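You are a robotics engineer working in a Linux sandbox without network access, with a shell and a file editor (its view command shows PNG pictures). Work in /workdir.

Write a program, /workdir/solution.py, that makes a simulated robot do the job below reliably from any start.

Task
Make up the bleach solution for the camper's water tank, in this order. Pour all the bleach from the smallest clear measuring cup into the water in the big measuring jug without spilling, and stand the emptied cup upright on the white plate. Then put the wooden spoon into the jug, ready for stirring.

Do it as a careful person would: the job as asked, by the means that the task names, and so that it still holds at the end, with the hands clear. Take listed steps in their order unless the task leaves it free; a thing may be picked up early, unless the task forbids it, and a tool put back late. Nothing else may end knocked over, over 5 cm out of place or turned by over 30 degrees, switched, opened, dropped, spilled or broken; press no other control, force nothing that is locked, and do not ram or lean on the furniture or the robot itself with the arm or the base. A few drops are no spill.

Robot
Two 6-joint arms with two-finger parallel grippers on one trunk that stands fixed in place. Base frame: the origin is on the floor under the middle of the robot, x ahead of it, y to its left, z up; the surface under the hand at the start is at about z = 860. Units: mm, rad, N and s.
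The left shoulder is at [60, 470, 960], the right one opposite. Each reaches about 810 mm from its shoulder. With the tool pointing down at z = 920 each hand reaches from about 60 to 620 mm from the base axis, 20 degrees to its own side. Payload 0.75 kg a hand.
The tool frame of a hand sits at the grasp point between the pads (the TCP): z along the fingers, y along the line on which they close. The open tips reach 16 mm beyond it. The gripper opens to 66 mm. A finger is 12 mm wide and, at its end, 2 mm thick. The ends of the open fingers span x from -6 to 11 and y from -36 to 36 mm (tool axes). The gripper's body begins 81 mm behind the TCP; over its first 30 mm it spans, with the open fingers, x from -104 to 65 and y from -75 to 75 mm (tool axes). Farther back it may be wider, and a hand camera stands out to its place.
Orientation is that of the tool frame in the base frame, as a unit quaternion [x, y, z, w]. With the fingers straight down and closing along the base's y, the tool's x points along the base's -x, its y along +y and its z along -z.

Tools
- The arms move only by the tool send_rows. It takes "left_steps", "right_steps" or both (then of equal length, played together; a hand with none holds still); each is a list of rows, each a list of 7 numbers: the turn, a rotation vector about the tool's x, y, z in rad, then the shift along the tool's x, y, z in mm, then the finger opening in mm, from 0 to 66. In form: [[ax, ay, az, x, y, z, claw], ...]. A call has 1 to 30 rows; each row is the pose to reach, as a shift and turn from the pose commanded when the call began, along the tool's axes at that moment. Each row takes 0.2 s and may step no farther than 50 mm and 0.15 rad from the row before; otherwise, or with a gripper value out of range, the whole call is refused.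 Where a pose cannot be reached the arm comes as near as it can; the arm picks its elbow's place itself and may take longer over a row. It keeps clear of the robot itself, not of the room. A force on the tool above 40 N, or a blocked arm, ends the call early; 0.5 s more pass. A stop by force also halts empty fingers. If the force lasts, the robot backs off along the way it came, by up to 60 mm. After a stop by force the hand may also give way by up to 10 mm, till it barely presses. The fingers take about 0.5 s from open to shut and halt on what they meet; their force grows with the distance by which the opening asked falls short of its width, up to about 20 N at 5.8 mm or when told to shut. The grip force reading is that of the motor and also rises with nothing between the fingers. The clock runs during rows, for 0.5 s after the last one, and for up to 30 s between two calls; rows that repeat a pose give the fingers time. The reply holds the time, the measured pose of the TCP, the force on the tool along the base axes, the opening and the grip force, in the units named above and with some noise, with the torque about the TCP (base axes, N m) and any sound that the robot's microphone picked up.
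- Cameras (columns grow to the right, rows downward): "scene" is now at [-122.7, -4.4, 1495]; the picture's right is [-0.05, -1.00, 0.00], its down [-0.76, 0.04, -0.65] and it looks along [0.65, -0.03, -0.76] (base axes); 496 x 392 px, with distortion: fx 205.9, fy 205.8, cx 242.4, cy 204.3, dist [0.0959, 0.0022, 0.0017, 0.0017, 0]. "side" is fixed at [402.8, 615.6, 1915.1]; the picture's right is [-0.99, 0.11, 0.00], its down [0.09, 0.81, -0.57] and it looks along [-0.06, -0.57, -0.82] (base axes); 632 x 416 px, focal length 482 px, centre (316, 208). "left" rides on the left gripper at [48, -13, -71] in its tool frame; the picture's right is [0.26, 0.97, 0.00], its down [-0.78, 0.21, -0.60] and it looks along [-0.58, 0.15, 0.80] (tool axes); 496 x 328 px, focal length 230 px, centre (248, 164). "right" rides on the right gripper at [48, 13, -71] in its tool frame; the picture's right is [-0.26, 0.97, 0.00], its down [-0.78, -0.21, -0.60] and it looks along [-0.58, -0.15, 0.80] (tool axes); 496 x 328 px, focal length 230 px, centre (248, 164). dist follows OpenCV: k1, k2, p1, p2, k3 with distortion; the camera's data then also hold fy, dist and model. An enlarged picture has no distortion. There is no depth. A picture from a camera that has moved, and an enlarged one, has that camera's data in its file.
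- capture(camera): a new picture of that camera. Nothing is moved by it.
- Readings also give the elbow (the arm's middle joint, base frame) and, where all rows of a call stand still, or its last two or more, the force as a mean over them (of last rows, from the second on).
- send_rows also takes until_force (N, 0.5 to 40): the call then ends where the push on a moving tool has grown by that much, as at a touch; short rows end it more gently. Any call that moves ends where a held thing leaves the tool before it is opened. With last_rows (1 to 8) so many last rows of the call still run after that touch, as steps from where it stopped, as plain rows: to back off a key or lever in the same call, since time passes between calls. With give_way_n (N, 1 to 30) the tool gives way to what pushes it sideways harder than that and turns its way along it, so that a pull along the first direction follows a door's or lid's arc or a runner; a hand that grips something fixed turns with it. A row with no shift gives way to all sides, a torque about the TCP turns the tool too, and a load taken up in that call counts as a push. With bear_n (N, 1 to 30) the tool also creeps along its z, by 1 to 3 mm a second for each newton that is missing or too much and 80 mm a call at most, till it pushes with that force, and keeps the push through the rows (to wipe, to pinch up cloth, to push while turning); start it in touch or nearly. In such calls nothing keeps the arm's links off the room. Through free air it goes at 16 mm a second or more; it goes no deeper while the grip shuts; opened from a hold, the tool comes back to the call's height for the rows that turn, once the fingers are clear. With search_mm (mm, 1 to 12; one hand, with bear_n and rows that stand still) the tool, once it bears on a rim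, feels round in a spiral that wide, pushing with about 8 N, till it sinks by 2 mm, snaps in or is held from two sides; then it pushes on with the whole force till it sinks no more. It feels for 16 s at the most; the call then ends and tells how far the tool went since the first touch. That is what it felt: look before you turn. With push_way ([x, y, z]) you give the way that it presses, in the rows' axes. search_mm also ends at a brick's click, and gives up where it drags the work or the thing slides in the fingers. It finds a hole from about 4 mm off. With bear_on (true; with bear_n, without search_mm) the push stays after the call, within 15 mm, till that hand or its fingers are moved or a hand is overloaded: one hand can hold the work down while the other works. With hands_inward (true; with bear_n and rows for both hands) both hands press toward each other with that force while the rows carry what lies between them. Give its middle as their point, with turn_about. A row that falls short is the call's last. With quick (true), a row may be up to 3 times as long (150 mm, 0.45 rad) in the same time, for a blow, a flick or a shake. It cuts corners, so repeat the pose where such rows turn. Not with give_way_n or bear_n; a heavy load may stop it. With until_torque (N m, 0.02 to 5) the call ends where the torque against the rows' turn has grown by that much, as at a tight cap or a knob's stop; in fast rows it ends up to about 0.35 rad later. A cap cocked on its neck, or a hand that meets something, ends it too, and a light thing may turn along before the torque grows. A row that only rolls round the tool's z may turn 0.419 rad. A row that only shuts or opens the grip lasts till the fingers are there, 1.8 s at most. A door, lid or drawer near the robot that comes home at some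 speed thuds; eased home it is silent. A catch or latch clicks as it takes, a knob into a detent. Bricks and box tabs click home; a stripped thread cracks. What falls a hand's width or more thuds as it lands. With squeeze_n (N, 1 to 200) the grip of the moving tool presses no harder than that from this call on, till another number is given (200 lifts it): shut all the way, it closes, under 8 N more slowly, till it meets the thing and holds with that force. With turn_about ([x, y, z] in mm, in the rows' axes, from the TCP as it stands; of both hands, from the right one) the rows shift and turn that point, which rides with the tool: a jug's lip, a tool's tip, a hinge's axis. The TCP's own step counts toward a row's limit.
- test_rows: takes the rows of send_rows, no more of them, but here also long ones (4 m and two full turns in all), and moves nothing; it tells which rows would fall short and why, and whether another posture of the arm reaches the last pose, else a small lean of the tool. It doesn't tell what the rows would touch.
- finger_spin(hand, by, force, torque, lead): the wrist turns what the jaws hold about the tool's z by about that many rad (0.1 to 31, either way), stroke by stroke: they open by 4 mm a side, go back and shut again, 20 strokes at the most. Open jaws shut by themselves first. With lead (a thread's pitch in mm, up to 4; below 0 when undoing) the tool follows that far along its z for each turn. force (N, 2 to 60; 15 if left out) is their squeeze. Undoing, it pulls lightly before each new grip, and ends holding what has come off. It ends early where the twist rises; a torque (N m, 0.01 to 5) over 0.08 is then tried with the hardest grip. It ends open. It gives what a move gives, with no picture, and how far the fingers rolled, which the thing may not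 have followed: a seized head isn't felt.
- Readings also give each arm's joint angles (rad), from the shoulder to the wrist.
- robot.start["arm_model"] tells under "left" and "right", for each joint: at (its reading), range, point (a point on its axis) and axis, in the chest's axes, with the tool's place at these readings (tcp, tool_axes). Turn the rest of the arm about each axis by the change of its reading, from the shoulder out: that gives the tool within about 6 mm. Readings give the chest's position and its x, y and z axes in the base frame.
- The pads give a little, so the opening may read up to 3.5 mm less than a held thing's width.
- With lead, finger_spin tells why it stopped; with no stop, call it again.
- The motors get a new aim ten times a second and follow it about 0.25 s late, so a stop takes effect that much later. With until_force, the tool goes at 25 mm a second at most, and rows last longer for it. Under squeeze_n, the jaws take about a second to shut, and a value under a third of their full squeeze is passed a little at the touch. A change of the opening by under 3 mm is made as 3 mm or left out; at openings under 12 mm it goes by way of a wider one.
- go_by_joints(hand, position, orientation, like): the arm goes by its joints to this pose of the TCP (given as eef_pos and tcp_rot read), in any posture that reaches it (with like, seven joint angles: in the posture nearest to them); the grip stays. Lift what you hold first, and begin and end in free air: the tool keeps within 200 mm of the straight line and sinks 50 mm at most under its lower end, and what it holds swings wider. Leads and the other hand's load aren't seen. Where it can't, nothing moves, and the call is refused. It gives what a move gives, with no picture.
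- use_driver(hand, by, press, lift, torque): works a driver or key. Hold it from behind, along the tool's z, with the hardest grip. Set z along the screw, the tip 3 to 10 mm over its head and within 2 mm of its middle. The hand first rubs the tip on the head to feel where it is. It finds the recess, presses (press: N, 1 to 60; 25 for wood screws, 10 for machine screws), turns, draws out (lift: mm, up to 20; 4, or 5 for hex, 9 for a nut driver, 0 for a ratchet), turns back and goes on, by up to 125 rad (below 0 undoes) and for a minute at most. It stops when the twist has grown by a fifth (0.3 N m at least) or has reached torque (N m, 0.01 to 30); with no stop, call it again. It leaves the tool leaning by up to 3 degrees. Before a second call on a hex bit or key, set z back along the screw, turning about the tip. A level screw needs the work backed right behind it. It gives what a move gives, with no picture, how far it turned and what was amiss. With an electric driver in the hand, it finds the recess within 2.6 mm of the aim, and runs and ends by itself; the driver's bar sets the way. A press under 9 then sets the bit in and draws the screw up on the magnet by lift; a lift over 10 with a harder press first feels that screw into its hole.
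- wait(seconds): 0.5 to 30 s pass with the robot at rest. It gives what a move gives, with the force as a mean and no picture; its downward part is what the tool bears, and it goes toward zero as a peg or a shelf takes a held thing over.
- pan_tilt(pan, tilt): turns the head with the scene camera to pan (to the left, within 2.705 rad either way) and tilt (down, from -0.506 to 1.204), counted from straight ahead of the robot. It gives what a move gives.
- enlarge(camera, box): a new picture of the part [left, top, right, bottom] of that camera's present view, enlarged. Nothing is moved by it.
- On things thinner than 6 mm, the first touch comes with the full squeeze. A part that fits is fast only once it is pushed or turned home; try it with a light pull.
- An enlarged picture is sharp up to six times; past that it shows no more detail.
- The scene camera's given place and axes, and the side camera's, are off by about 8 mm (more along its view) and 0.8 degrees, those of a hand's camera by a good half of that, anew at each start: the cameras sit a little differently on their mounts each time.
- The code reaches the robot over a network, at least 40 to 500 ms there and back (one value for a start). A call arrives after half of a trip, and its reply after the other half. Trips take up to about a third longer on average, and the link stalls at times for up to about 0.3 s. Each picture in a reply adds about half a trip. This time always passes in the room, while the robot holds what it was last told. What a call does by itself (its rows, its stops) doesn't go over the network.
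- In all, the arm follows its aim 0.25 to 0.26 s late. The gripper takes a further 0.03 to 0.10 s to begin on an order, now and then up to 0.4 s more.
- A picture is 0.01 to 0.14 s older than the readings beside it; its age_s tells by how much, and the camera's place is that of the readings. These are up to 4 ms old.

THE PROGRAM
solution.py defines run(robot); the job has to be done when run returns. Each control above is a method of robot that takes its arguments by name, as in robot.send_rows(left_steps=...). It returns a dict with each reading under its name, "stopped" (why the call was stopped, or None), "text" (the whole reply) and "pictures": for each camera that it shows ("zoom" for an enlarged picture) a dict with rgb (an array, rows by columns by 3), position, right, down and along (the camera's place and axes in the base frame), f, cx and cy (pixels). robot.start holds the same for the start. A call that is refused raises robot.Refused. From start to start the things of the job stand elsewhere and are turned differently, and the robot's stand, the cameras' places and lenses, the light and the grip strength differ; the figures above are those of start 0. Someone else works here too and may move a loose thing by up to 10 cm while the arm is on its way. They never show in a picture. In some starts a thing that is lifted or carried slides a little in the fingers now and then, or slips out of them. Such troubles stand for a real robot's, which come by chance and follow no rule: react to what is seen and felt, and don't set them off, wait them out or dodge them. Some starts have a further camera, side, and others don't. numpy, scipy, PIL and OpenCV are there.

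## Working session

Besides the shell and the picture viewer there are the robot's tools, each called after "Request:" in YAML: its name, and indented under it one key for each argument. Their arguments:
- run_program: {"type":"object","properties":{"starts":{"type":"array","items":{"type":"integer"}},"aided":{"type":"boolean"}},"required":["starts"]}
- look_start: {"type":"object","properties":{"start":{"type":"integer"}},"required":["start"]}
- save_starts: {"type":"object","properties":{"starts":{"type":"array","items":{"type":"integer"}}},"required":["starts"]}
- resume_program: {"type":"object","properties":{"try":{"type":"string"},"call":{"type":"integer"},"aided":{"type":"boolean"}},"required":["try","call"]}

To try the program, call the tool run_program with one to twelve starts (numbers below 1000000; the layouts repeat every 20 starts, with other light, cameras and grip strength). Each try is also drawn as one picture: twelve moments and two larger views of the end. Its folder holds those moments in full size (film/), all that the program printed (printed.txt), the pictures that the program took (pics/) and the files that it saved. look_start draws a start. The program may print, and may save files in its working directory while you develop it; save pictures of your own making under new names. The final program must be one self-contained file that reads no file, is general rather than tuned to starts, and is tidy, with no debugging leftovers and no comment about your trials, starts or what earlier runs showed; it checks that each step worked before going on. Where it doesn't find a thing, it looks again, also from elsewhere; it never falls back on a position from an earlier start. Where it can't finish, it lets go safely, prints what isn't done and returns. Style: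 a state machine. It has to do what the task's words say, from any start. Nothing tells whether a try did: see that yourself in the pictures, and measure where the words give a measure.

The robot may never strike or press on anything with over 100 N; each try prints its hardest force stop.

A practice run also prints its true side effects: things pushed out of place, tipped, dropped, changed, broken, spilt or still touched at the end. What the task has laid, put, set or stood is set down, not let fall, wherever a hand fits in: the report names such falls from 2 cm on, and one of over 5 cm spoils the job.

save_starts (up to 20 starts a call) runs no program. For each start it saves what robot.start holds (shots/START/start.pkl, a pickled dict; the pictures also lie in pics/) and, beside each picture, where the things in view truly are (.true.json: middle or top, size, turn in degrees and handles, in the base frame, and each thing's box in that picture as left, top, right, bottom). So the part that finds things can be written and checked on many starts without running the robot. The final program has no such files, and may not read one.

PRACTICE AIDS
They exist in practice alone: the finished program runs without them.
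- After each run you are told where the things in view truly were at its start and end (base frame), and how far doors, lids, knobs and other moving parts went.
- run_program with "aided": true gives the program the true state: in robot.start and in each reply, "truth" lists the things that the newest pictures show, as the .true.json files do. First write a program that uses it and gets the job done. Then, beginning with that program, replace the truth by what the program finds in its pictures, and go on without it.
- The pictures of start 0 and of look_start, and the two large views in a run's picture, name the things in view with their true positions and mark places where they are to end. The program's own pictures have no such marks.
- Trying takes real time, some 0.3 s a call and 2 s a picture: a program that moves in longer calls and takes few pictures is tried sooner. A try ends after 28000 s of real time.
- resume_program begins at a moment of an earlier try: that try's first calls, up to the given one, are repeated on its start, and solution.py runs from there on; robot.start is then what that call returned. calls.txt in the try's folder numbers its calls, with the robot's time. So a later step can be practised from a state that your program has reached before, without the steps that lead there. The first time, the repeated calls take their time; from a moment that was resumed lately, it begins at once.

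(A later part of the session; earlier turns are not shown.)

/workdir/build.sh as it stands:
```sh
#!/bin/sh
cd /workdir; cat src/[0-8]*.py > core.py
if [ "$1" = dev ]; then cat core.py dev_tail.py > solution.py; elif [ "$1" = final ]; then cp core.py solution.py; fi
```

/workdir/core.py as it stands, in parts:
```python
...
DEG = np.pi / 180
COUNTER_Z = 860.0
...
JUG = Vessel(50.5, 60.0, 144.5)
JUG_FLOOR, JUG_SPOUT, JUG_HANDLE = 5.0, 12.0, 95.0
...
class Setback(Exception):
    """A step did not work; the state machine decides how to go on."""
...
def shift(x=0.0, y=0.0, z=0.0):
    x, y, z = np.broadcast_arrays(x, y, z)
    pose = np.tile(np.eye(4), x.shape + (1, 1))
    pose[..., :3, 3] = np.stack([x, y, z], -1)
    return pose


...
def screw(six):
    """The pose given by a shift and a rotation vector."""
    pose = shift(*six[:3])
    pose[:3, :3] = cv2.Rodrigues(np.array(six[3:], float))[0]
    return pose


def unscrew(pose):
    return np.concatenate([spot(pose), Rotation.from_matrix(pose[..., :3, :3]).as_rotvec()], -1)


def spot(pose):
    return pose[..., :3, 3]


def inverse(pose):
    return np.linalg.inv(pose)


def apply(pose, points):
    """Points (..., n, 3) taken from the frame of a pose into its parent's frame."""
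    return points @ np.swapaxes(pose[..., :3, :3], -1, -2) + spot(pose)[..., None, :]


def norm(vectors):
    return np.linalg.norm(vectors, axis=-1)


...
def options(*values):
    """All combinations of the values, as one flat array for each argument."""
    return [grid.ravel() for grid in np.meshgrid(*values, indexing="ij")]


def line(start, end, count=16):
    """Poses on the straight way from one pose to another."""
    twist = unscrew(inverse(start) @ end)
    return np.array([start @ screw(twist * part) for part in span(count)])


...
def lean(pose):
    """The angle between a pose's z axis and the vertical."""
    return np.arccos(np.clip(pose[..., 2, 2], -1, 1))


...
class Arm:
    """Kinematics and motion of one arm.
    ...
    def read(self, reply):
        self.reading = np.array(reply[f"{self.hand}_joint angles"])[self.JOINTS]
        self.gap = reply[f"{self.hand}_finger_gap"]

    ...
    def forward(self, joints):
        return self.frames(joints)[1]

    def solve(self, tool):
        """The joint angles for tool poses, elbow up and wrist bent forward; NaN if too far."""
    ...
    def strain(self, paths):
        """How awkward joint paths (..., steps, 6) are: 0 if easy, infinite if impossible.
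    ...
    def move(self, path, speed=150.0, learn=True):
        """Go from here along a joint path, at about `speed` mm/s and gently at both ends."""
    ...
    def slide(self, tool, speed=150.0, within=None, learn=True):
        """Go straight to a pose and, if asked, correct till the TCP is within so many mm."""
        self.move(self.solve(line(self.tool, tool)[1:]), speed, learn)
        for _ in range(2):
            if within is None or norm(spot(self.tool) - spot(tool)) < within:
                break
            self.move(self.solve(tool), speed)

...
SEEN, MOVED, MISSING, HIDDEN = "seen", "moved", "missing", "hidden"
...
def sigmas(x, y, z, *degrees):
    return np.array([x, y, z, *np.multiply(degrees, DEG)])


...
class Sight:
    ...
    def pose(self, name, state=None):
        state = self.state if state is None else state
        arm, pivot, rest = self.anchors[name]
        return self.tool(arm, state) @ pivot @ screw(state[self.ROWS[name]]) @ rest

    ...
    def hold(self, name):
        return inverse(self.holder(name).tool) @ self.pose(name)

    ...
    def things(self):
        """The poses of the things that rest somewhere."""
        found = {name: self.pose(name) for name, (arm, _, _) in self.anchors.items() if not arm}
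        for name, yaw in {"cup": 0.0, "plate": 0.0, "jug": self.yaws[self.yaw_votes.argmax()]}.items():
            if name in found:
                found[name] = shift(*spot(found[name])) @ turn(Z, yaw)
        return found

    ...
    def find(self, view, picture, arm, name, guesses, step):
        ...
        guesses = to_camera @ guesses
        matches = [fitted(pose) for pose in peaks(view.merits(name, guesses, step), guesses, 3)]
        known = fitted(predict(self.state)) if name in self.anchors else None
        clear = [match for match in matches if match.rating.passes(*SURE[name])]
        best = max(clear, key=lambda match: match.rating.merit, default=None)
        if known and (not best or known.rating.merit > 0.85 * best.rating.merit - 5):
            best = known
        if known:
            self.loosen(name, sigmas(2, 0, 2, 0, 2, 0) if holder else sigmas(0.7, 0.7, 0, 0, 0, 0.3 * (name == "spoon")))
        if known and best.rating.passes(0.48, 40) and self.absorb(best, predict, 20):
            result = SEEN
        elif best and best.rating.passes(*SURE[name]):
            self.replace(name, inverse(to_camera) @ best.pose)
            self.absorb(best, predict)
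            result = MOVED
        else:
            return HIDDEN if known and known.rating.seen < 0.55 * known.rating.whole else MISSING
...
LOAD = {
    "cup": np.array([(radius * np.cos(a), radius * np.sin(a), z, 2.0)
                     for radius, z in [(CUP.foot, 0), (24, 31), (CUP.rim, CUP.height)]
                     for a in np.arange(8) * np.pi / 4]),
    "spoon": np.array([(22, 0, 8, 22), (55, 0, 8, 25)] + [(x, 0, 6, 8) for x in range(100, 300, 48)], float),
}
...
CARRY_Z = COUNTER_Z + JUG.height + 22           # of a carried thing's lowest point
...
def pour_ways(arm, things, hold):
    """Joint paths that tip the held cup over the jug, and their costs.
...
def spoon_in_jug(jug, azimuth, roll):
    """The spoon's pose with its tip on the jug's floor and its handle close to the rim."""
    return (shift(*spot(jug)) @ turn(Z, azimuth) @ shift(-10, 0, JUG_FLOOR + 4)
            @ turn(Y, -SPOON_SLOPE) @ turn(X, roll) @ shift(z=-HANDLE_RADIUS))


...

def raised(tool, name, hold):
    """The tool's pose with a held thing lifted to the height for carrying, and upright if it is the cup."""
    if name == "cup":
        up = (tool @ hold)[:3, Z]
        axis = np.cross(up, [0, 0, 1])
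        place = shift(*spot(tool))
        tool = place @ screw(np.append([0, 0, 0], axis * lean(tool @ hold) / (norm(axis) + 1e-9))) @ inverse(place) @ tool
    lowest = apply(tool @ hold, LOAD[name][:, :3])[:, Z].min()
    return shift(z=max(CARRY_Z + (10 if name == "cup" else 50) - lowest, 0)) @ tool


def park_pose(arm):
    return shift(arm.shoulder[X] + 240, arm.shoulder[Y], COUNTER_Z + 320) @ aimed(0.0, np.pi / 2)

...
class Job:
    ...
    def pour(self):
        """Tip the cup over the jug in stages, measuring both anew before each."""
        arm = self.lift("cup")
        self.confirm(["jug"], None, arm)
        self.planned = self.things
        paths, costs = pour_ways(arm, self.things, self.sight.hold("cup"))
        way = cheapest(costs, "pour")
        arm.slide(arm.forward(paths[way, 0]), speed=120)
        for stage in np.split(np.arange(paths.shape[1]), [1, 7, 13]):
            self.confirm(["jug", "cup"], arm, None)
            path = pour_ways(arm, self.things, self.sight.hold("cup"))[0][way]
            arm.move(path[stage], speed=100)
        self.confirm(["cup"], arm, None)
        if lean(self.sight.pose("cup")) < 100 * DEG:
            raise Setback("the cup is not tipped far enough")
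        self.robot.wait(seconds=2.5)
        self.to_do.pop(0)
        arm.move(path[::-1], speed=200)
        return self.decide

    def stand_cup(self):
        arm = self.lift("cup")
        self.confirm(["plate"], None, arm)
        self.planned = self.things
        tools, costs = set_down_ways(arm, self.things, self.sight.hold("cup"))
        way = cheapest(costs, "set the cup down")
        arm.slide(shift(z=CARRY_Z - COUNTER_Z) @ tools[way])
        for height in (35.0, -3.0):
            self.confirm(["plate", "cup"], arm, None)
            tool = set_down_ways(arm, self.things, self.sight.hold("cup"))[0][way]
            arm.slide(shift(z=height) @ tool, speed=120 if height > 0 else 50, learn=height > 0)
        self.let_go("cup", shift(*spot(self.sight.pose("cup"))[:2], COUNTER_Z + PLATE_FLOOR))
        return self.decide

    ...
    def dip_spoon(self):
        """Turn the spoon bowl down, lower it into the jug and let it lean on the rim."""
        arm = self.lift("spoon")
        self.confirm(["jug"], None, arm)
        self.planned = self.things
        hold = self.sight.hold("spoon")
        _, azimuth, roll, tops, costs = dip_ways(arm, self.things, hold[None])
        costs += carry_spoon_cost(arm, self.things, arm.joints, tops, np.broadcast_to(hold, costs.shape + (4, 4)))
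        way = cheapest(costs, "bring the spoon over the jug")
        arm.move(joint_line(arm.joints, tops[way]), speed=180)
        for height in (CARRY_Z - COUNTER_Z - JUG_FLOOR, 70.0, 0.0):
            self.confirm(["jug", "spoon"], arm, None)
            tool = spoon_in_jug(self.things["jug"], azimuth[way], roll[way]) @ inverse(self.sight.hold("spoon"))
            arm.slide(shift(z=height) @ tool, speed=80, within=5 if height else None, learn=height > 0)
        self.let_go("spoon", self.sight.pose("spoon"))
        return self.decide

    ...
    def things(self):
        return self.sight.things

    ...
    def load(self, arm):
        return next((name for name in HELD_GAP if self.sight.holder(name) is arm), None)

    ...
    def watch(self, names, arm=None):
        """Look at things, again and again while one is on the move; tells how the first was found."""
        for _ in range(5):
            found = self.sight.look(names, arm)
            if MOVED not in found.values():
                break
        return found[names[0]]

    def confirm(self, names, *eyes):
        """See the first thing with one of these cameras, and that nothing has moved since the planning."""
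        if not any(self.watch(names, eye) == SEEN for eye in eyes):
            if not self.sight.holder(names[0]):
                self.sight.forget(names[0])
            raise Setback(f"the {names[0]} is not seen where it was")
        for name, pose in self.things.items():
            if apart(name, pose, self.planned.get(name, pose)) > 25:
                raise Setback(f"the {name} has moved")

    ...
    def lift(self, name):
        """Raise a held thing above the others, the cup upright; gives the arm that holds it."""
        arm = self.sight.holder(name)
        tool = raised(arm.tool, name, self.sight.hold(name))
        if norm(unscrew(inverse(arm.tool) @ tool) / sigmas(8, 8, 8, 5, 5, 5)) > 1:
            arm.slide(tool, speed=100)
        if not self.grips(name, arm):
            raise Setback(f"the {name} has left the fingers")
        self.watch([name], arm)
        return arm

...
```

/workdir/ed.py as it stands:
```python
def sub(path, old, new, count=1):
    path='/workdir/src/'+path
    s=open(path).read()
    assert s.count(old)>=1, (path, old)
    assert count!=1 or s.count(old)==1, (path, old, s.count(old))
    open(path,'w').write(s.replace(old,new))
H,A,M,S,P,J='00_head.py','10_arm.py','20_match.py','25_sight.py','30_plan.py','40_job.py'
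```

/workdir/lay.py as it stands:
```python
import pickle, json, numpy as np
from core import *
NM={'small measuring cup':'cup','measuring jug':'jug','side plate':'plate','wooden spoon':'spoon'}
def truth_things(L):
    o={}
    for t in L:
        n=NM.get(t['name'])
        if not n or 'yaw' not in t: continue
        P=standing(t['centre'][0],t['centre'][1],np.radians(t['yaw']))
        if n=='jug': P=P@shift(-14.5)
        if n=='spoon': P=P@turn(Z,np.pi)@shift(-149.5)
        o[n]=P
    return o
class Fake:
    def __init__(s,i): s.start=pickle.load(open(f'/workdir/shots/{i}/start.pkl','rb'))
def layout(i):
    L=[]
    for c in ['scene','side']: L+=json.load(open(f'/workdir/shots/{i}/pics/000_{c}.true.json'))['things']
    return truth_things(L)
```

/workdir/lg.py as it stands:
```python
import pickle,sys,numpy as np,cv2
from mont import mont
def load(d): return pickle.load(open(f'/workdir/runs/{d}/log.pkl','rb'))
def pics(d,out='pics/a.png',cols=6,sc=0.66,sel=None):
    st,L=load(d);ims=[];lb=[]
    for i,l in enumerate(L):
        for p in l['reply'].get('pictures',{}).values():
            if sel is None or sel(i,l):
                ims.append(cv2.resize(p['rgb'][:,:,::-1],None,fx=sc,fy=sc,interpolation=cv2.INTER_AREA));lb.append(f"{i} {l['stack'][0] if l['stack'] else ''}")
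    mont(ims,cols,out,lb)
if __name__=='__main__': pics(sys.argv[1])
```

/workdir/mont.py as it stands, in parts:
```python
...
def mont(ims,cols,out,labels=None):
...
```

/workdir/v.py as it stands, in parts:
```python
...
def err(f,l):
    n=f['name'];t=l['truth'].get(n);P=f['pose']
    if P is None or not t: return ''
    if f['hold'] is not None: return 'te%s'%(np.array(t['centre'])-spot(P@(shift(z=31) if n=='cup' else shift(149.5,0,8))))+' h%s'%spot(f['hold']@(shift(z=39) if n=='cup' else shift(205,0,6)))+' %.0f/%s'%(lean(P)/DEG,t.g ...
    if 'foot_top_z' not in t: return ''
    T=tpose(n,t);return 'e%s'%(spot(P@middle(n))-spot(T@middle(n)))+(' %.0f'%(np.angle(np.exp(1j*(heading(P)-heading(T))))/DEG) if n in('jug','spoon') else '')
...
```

```bash
cd /workdir && python v.py 007_start15 58 110 | cut -c1-170; python - <<'E'
from v import *
np.set_printoptions(precision=2)
for d in('007_start10','007_start14'):
  st,L=load(d)
  for i,l in enumerate(L):
    r=l['reply']
    if l['stack'][0]=='pour' and l['call']=='send_rows': print(i,r['right_joint angles'][3],round(norm(np.array(r['right_wrist_force']))),end=' | ')
    for f in l['finds']:
        if l['stack'][0]=='pour': print(f['name'],f['res'],err(f,l),end=' ')
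  print()
E
```

```text
61 take_spoon l  | spoon seen 0.84/487 e[-1. -2.  0.] -0 | jug hidden 0.80/40 e[ 4.  1. -0.] -3
63 take_spoon l  | spoon seen 0.94/275 e[-2. -1.  0.] -0 | jug hidden 0.00/0 e[ 3.  1. -0.] -3
65 take_spoon l  | spoon seen 0.94/261 e[-2. -1.  0.] -0
67 take_spoon l  | spoon seen 0.93/234 e[-2. -1.  0.] -0
69 take_spoon l  | spoon seen 0.85/220 te[2. 1. 2.] h[ 1.  1. 14.] 1/0
71 dip_spoon l  | spoon seen 0.78/244 te[ 0. -0.  4.] h[ 0.  1. 14.] 4/2
72 dip_spoon s  | jug seen 0.86/507 e[ 5.  1. -0.] -3
74 dip_spoon l  | jug hidden 0.00/0 e[ 5.  1. -0.] -3 | spoon seen 0.68/263 te[-10.  -1.   5.] h[ 6.  1. 14.] 100/97
75 dip_spoon s  | jug seen 0.80/215 e[ 4.  2. -0.] -3 | spoon seen 0.91/171 te[-5.  4.  2.] h[ 2.  1. 16.] 100/97
78 dip_spoon l  | jug hidden 0.00/0 e[ 4.  2. -0.] -3 | spoon seen 0.76/244 te[-7.  4.  2.] h[ 3.  0. 17.] 100/98
79 dip_spoon s  | jug seen 0.78/193 e[ 4.  2. -0.] -3 | spoon seen 0.88/191 te[-7.  5.  2.] h[ 3.  0. 17.] 100/98
81 dip_spoon l  | jug hidden 0.00/0 e[ 4.  2. -0.] -3 | spoon seen 0.76/253 te[-4.  5.  1.] h[ 1.  0. 15.] 101/98
82 dip_spoon s  | jug hidden 0.53/250 e[ 4.  2. -0.] -3 | spoon seen 0.62/200 te[-5.  5. -1.] h[-0.  0. 16.] 100/98
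85 recover l  | spoon seen 0.76/231 te[-7.  5.  1.] h[ 1.  0. 17.] 100/99
87 locate s  | jug moved 0.85/507 e[ 4.  2. -0.] -3
88 dip_spoon l  | spoon seen 0.79/238 te[-10.   2.   3.] h[ 3.  0. 18.] 101/99
89 dip_spoon s  | jug seen 0.86/506 e[ 4.  2. -0.] -3
91 dip_spoon l  | jug hidden 0.00/0 e[ 4.  2. -0.] -3 | spoon seen 0.84/237 te[-8.  6.  0.] h[ 2.  0. 18.] 107/104
92 dip_spoon s  | jug seen 0.80/372 e[ 4.  2. -0.] -3 | spoon seen 0.83/241 te[-7.  2.  4.] h[-0.  0. 18.] 104/104
94 dip_spoon l  | jug hidden 0.00/0 e[ 5.  2. -0.] -3 | spoon seen 0.86/241 te[-10.   3.   2.] h[-1.  0. 19.] 108/106
95 dip_spoon s  | jug seen 0.77/333 e[ 5.  2. -0.] -3 | spoon seen 0.81/234 te[-7.  1.  1.] h[-2.  0. 19.] 107/106
97 dip_spoon l  | jug hidden 0.00/0 e[ 5.  2. -0.] -3 | spoon seen 0.85/238 te[-7.  2. -0.] h[-2.  0. 19.] 107/106
98 dip_spoon s  | jug seen 0.82/337 e[ 5.  2. -0.] -3 | spoon seen 0.68/206 te[-7.  1.  1.] h[-4.  0. 18.] 107/106
102 check_spoon l  end 0.88/238
106 check_spoon s  | jug seen 0.85/480 e[ 5.  1. -0.] -3
107 check_cup s  | cup seen 0.83/228 e[ 2.  0. -0.] | plate seen 0.99/554 e[2. 1. 1.]
16 1.011 10 | cup seen te[ 5.51 -1.19  0.33] h[ 2.64 -0.4  -4.13] 1/1 jug seen e[-5.16  1.54  0.12] 0 19 0.792 28 | jug seen e[-5.28  1.49  0.12] 0 cup seen te[ 6.77 -2.04  0.54] h[ 2.79 -0.43 -4.16] 12/12 21 0.773 7 | jug seen e[-5.31  1.38  0.13] 0 cup seen te[ 5.09 -0.55  0.87] h[ 2.64 -0.46 -4.13] 13/13 23 0.801 22 | jug hidden e[-5.31  1.38  0.13] 0 cup seen te[4.03 0.33 0.39] h[ 2.64 -0.46 -4.1 ] 47/47 jug seen e[-4.94  1.59  0.13] 0 cup seen te[ 4.5  -0.1   2.08] h[ 2.84 -0.47 -3.91] 46/47 26 0.796 13 | jug seen e[-5.39  1.02  0.13] 0 cup seen te[ 5.26 -1.25  0.98] h[ 2.66 -0.46 -4.14] 87/87 28 0.81 7 | cup seen te[ 6.07 -1.67  0.53] h[ 2.75 -0.46 -4.1 ] 116/116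 31 0.805 32 | 
16 1.534 9 | cup seen te[-7.1   2.99 -0.09] h[ 0.74 -1.63 -3.75] 0/1 jug seen e[ 6.58 -2.1  -0.01] 1 19 0.62 28 | jug seen e[ 6.45 -2.77  0.08] 1 cup seen te[-9.87  4.4   1.82] h[ 1.09 -1.56 -4.01] 12/11 21 0.609 23 | jug seen e[ 6.5  -3.3   0.07] 1 cup seen te[-8.53  3.63  1.38] h[ 1.15 -1.52 -4.05] 13/12 23 0.738 29 | jug hidden e[ 6.51 -3.3   0.07] 1 cup seen te[-10.49   4.88   2.23] h[ 0.67 -1.49 -3.78] 46/46 jug seen e[ 6.46 -2.9   0.07] 1 cup seen te[-9.29  3.52  3.4 ] h[ 1.17 -1.5  -2.92] 46/46 26 0.845 16 | jug seen e[ 5.88 -3.62  0.09] 1 cup seen te[-6.2   3.56  0.42] h[ 0.81 -1.53 -3.81] 86/87 28 0.848 7 | cup seen te[-4.45  2.7   0.98] h[ 0.86 -1.57 -3.76] 116/117 31 0.641 13 | 
```

View /workdir/pics/a.png

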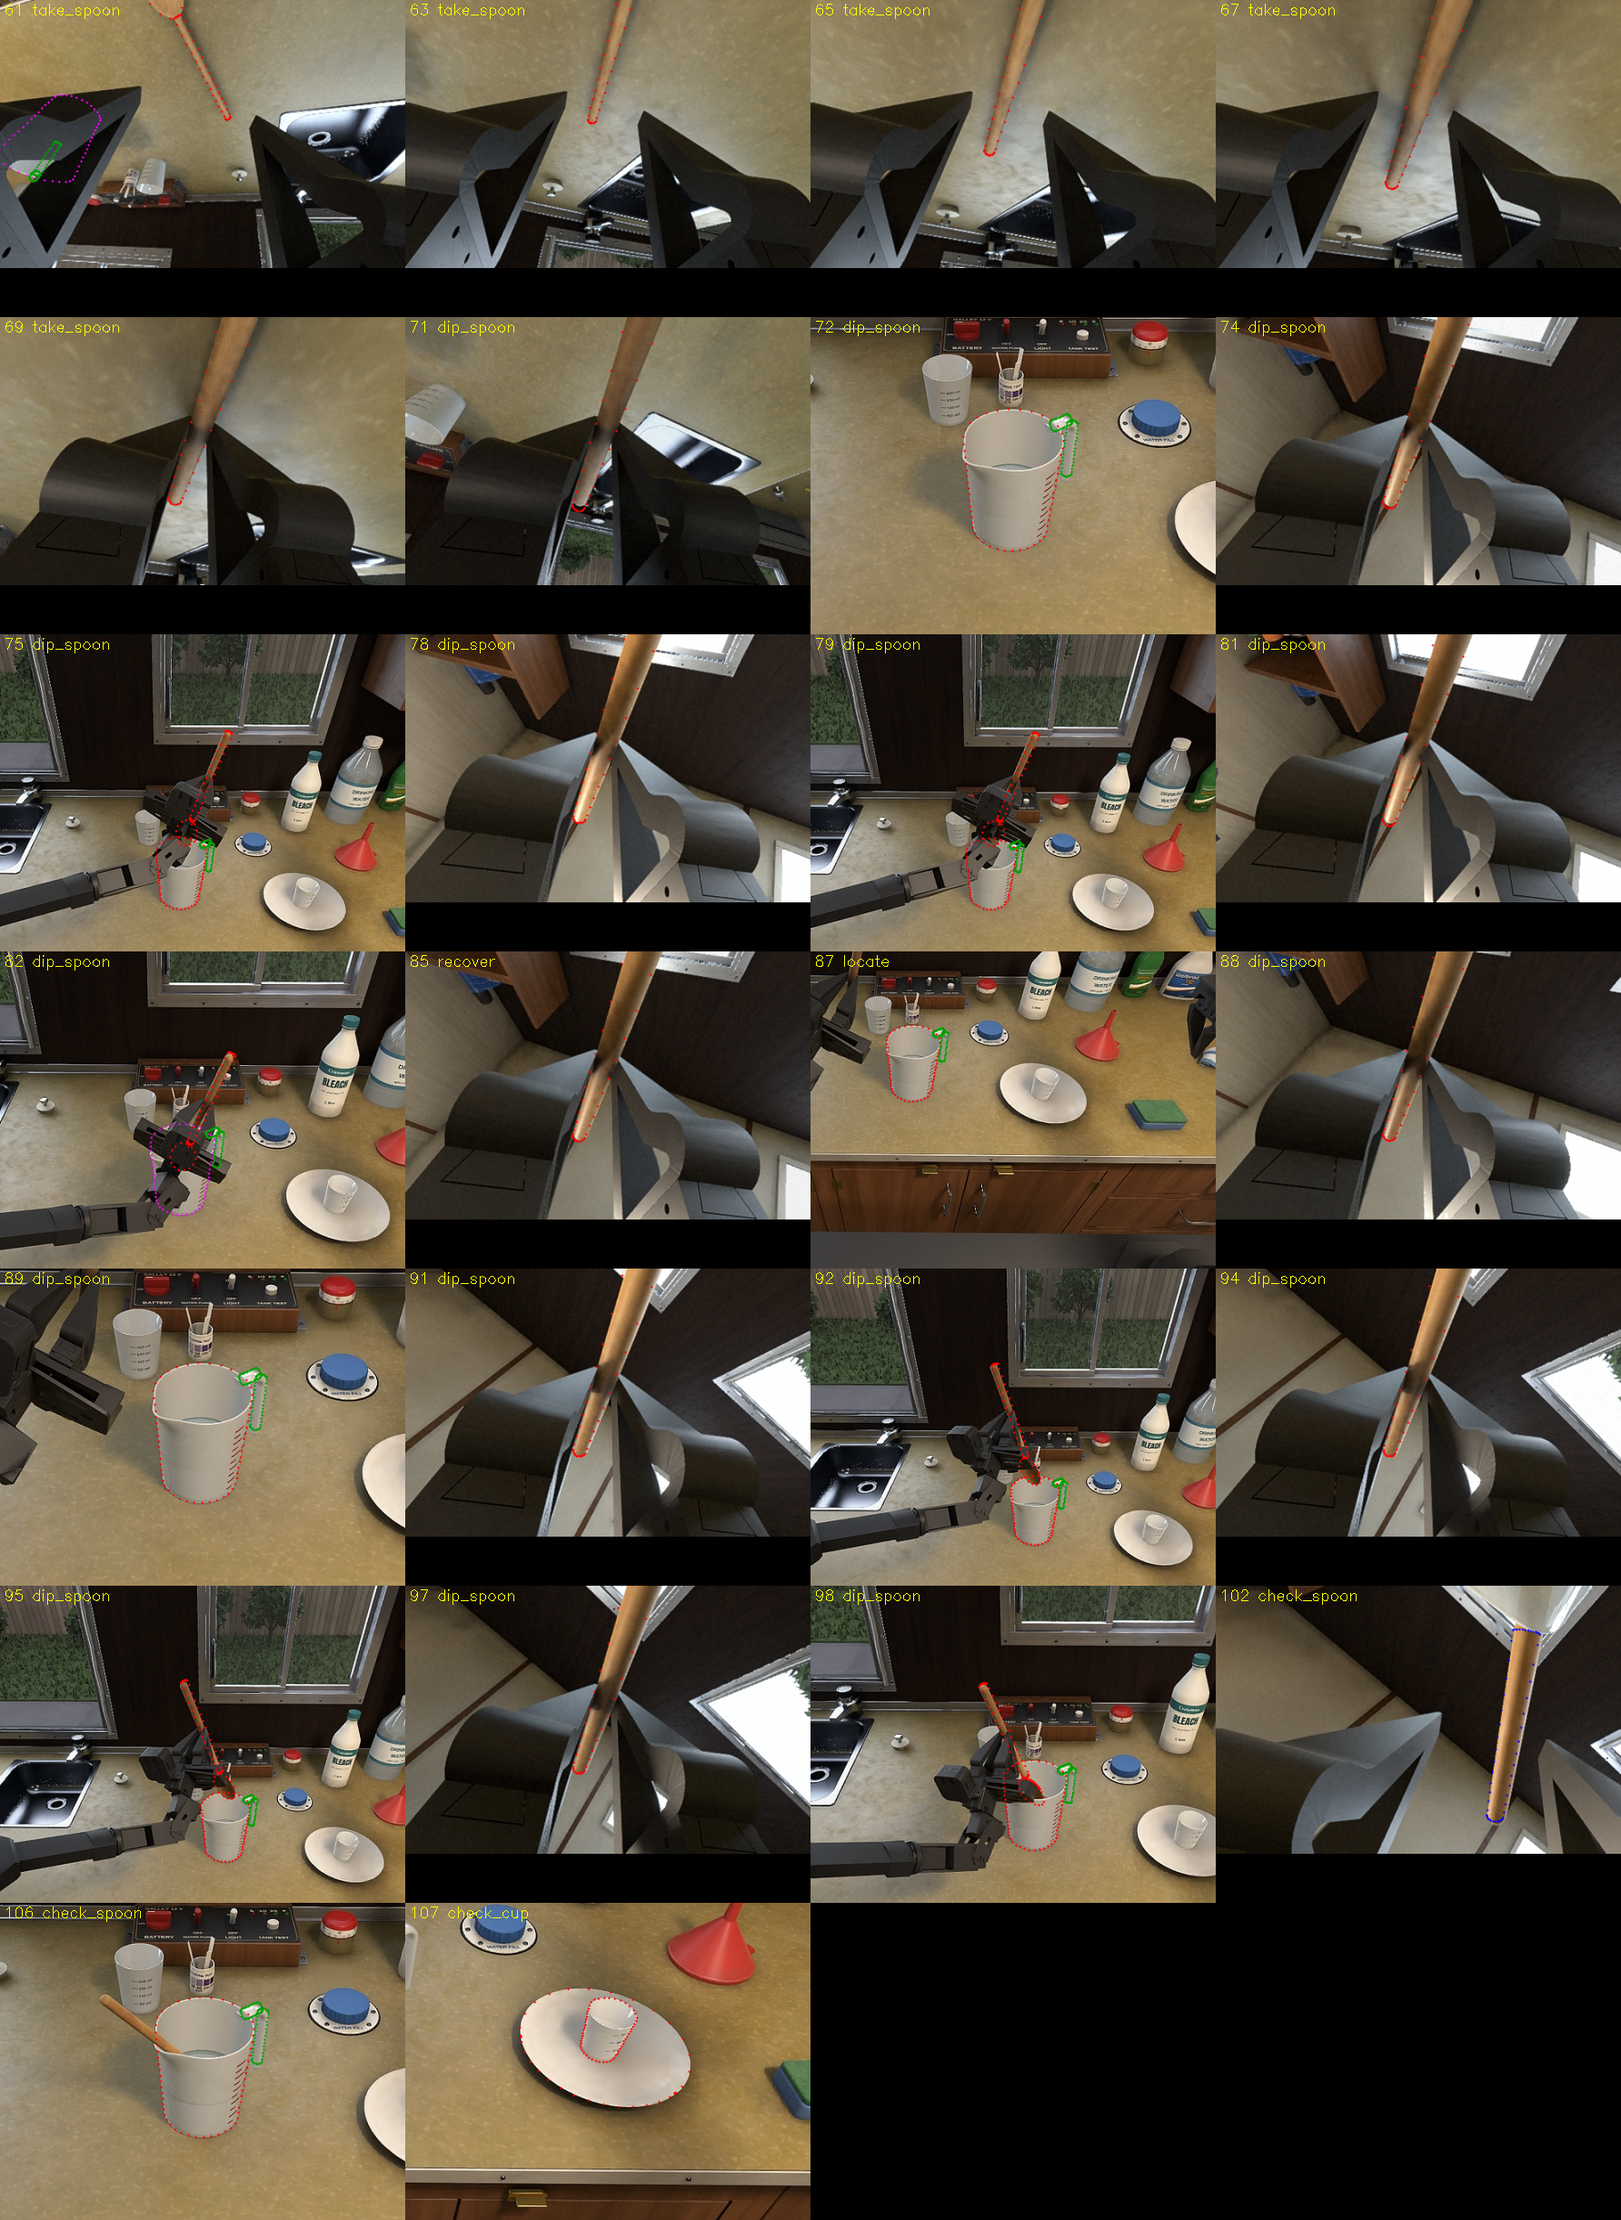

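```bash
cd /workdir && cat > g1.py <<'E'
from v import *
np.set_printoptions(precision=1)
for d in sys.argv[1:]:
  st,L=load(d)
  class F: start=st
  A={h:Arm(F,h) for h in('right','left')};a=A['left']
  for i,l in enumerate(L):
    r=l['reply']
    if l['call']=='send_rows' and 'left_steps' in l['args']:
        a.read(r);a.offset=L[min(i+2,len(L)-1)]['offsets']['left'];T=a.tool
        if T[2,3]<900: print(d[-7:],i,l['stack'][-3:-1],'tcp z %.1f'%(T[2,3]-860),'slant %.0f'%(180-lean(T)/DEG),'F',r['left_wrist_force'],'gap',r['left_finger_gap'],'rows',len(l['args']['left_steps']),[spot(f['hold']@shift(205,0,6)) for f in L[i+1]['finds'] if f['hold'] is not None])
E
python g1.py 007_start15; python - <<'E'
from v import *
st,L=load('007_start15')
ims=[L[i]['reply']['pictures']['zoom']['rgb'][40:260,140:360,::-1] for i in(67,69,71,74,97)]
mont([cv2.resize(i,None,fx=1.6,fy=1.6,interpolation=cv2.INTER_CUBIC) for i in ims],5,'pics/a.png')
E
```

```text
start15 66 ['move', 'send'] tcp z 18.6 slant 15 F [-5.9, 0.7, 14.5] gap 43.2 rows 7 []
start15 68 ['grip', 'send'] tcp z 18.5 slant 15 F [-8.2, 2.7, 10.4] gap 10.8 rows 2 [array([ 0.9,  0.7, 13.9])]
```

View /workdir/pics/a.png

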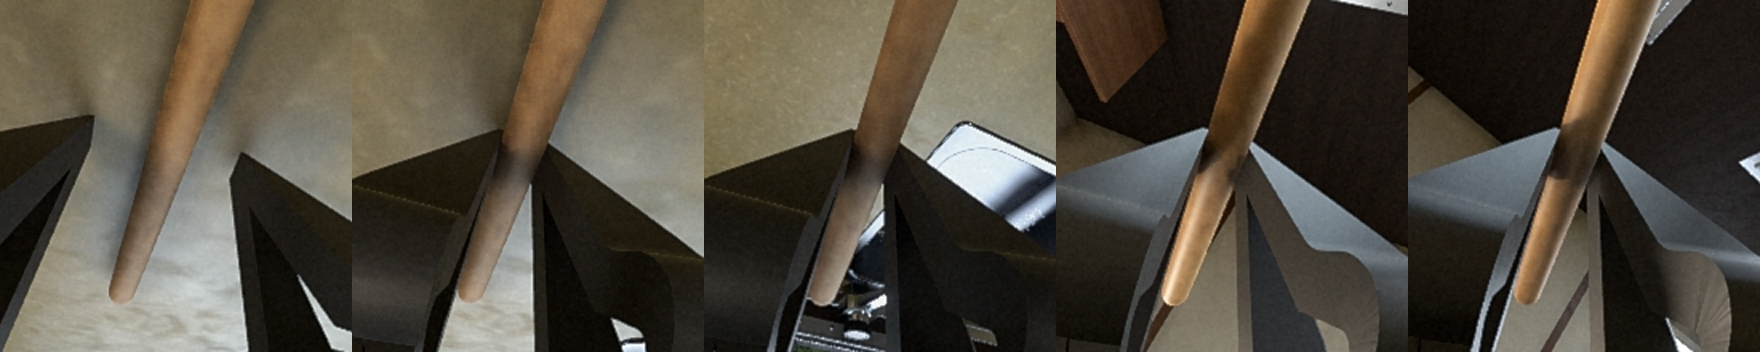

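```bash
cd /workdir && python - <<'E'
from ed import *
s=open('src/'+P).read()
i=s.index('def raised');j=s.index('def park_pose')
s=s[:i]+'''def plan_lift(arm, name, hold):
    """A joint path straight up till a held thing clears the others, and on to where the arm is at ease.

    On the second leg the cup is brought upright.
    """
    lowest = apply(arm.tool @ hold, LOAD[name][:, :3])[:, Z].min()
    clear = end = shift(z=max(CARRY_Z - 10 - lowest, 0)) @ arm.tool
    if name == "cup":
        righting = screw(np.append([0, 0, 0], np.cross((clear @ hold)[:3, Z], [0, 0, 1])))
        end = shift(*spot(clear)) @ righting @ shift(*-spot(clear)) @ clear
    part, pull = options([1.0, 0.5], [0.0, 0.05, 0.1, 0.2])
    rise = part * np.maximum(CARRY_Z + (10 if name == "cup" else 50) - max(lowest, CARRY_Z - 10), 0)
    inward = arm.shoulder - spot(end)
    ends = shift(pull * inward[X], pull * inward[Y], rise) @ end
    cost = arm.strain(arm.solve(ends)[:, None]) + 60 * pull - 8 * part
    return arm.solve(np.vstack([line(arm.tool, clear, 8)[1:], line(clear, ends[np.argmin(cost)], 6)[1:]]))


'''+s[j:]
open('src/'+P,'w').write(s)
sub(J,'''        tool = raised(arm.tool, name, self.sight.hold(name))
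        if norm(unscrew(inverse(arm.tool) @ tool) / sigmas(8, 8, 8, 5, 5, 5)) > 1:
            arm.slide(tool, speed=100)
''','''        arm.move(plan_lift(arm, name, self.sight.hold(name)), speed=100)
''')
sub(J,'''        arm.slide(arm.forward(paths[way, 0]), speed=120)
        for stage in np.split(np.arange(paths.shape[1]), [1, 7, 13]):
            self.confirm(["jug", "cup"], arm, None)
            path = pour_ways(arm, self.things, self.sight.hold("cup"))[0][way]
            arm.move(path[stage], speed=100)
        self.confirm(["cup"], arm, None)
        if lean(self.sight.pose("cup")) < 100 * DEG:
            raise Setback("the cup is not tipped far enough")
        self.robot.wait(seconds=2.5)
        self.to_do.pop(0)
        arm.move(path[::-1], speed=200)
        return self.decide
''','''        path = paths[way]
        arm.slide(arm.forward(path[0]), speed=120)
        try:
            for stage in np.split(np.arange(len(path)), [1, 7, 13]):
                self.confirm(["jug", "cup"], arm, None, hidden_will_do=True)
                fresh = pour_ways(arm, self.things, self.sight.hold("cup"))[0][way]
                arm.move(fresh[stage], speed=100)
                path[stage] = fresh[stage]
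            self.confirm(["cup"], arm, None)
            if lean(self.sight.pose("cup")) < 100 * DEG:
                raise Setback("the cup is not tipped far enough")
            self.robot.wait(seconds=2.5)
            self.to_do.pop(0)
        finally:
            arm.move(path[norm(path - arm.joints).argmin()::-1], speed=200)
        return self.decide
''')
sub(J,'''            self.confirm(["plate", "cup"], arm, None)
''','''            self.confirm(["plate", "cup"], arm, None, hidden_will_do=True)
''')
sub(J,'''        for height in (CARRY_Z - COUNTER_Z - JUG_FLOOR, 70.0, 0.0):
            self.confirm(["jug", "spoon"], arm, None)
            tool = spoon_in_jug(self.things["jug"], azimuth[way], roll[way]) @ inverse(self.sight.hold("spoon"))
            arm.slide(shift(z=height) @ tool, speed=80, within=5 if height else None, learn=height > 0)
        self.let_go''','''        for height in (CARRY_Z - COUNTER_Z - JUG_FLOOR, 0.0):
            self.watch(["spoon"], arm)
            self.confirm(["jug"], None, hidden_will_do=True)
            tool = spoon_in_jug(self.things["jug"], azimuth[way], roll[way]) @ inverse(self.sight.hold("spoon"))
            arm.slide(shift(z=height) @ tool, speed=80, within=5 if height else None, learn=height > 0)
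        self.watch(["spoon"], arm)
        tip = spot(self.sight.pose("spoon")) - spot(self.things["jug"])
        if norm(tip[:2]) > JUG.foot or tip[Z] > JUG_FLOOR + 25:
            raise Setback("the spoon is not down in the jug")
        self.let_go''')
sub(J,'''    def confirm(self, names, *eyes):
        """See the first thing with one of these cameras, and that nothing has moved since the planning."""
        if not any(self.watch(names, eye) == SEEN for eye in eyes):
''','''    def confirm(self, names, *eyes, hidden_will_do=False):
        """See the first thing with one of these cameras, and that nothing has moved since the planning."""
        results = set()
        for eye in eyes:
            if SEEN not in results:
                results.add(self.watch(names, eye))
        if SEEN not in results and not (hidden_will_do and results == {HIDDEN}):
''')
sub(S,"sigmas(2, 0, 2, 0, 2, 0) if holder","sigmas(1.5, 0, 0.7, 0, 1.5, 0) if holder")
E
./build.sh dev
```

```text
(no output)
```

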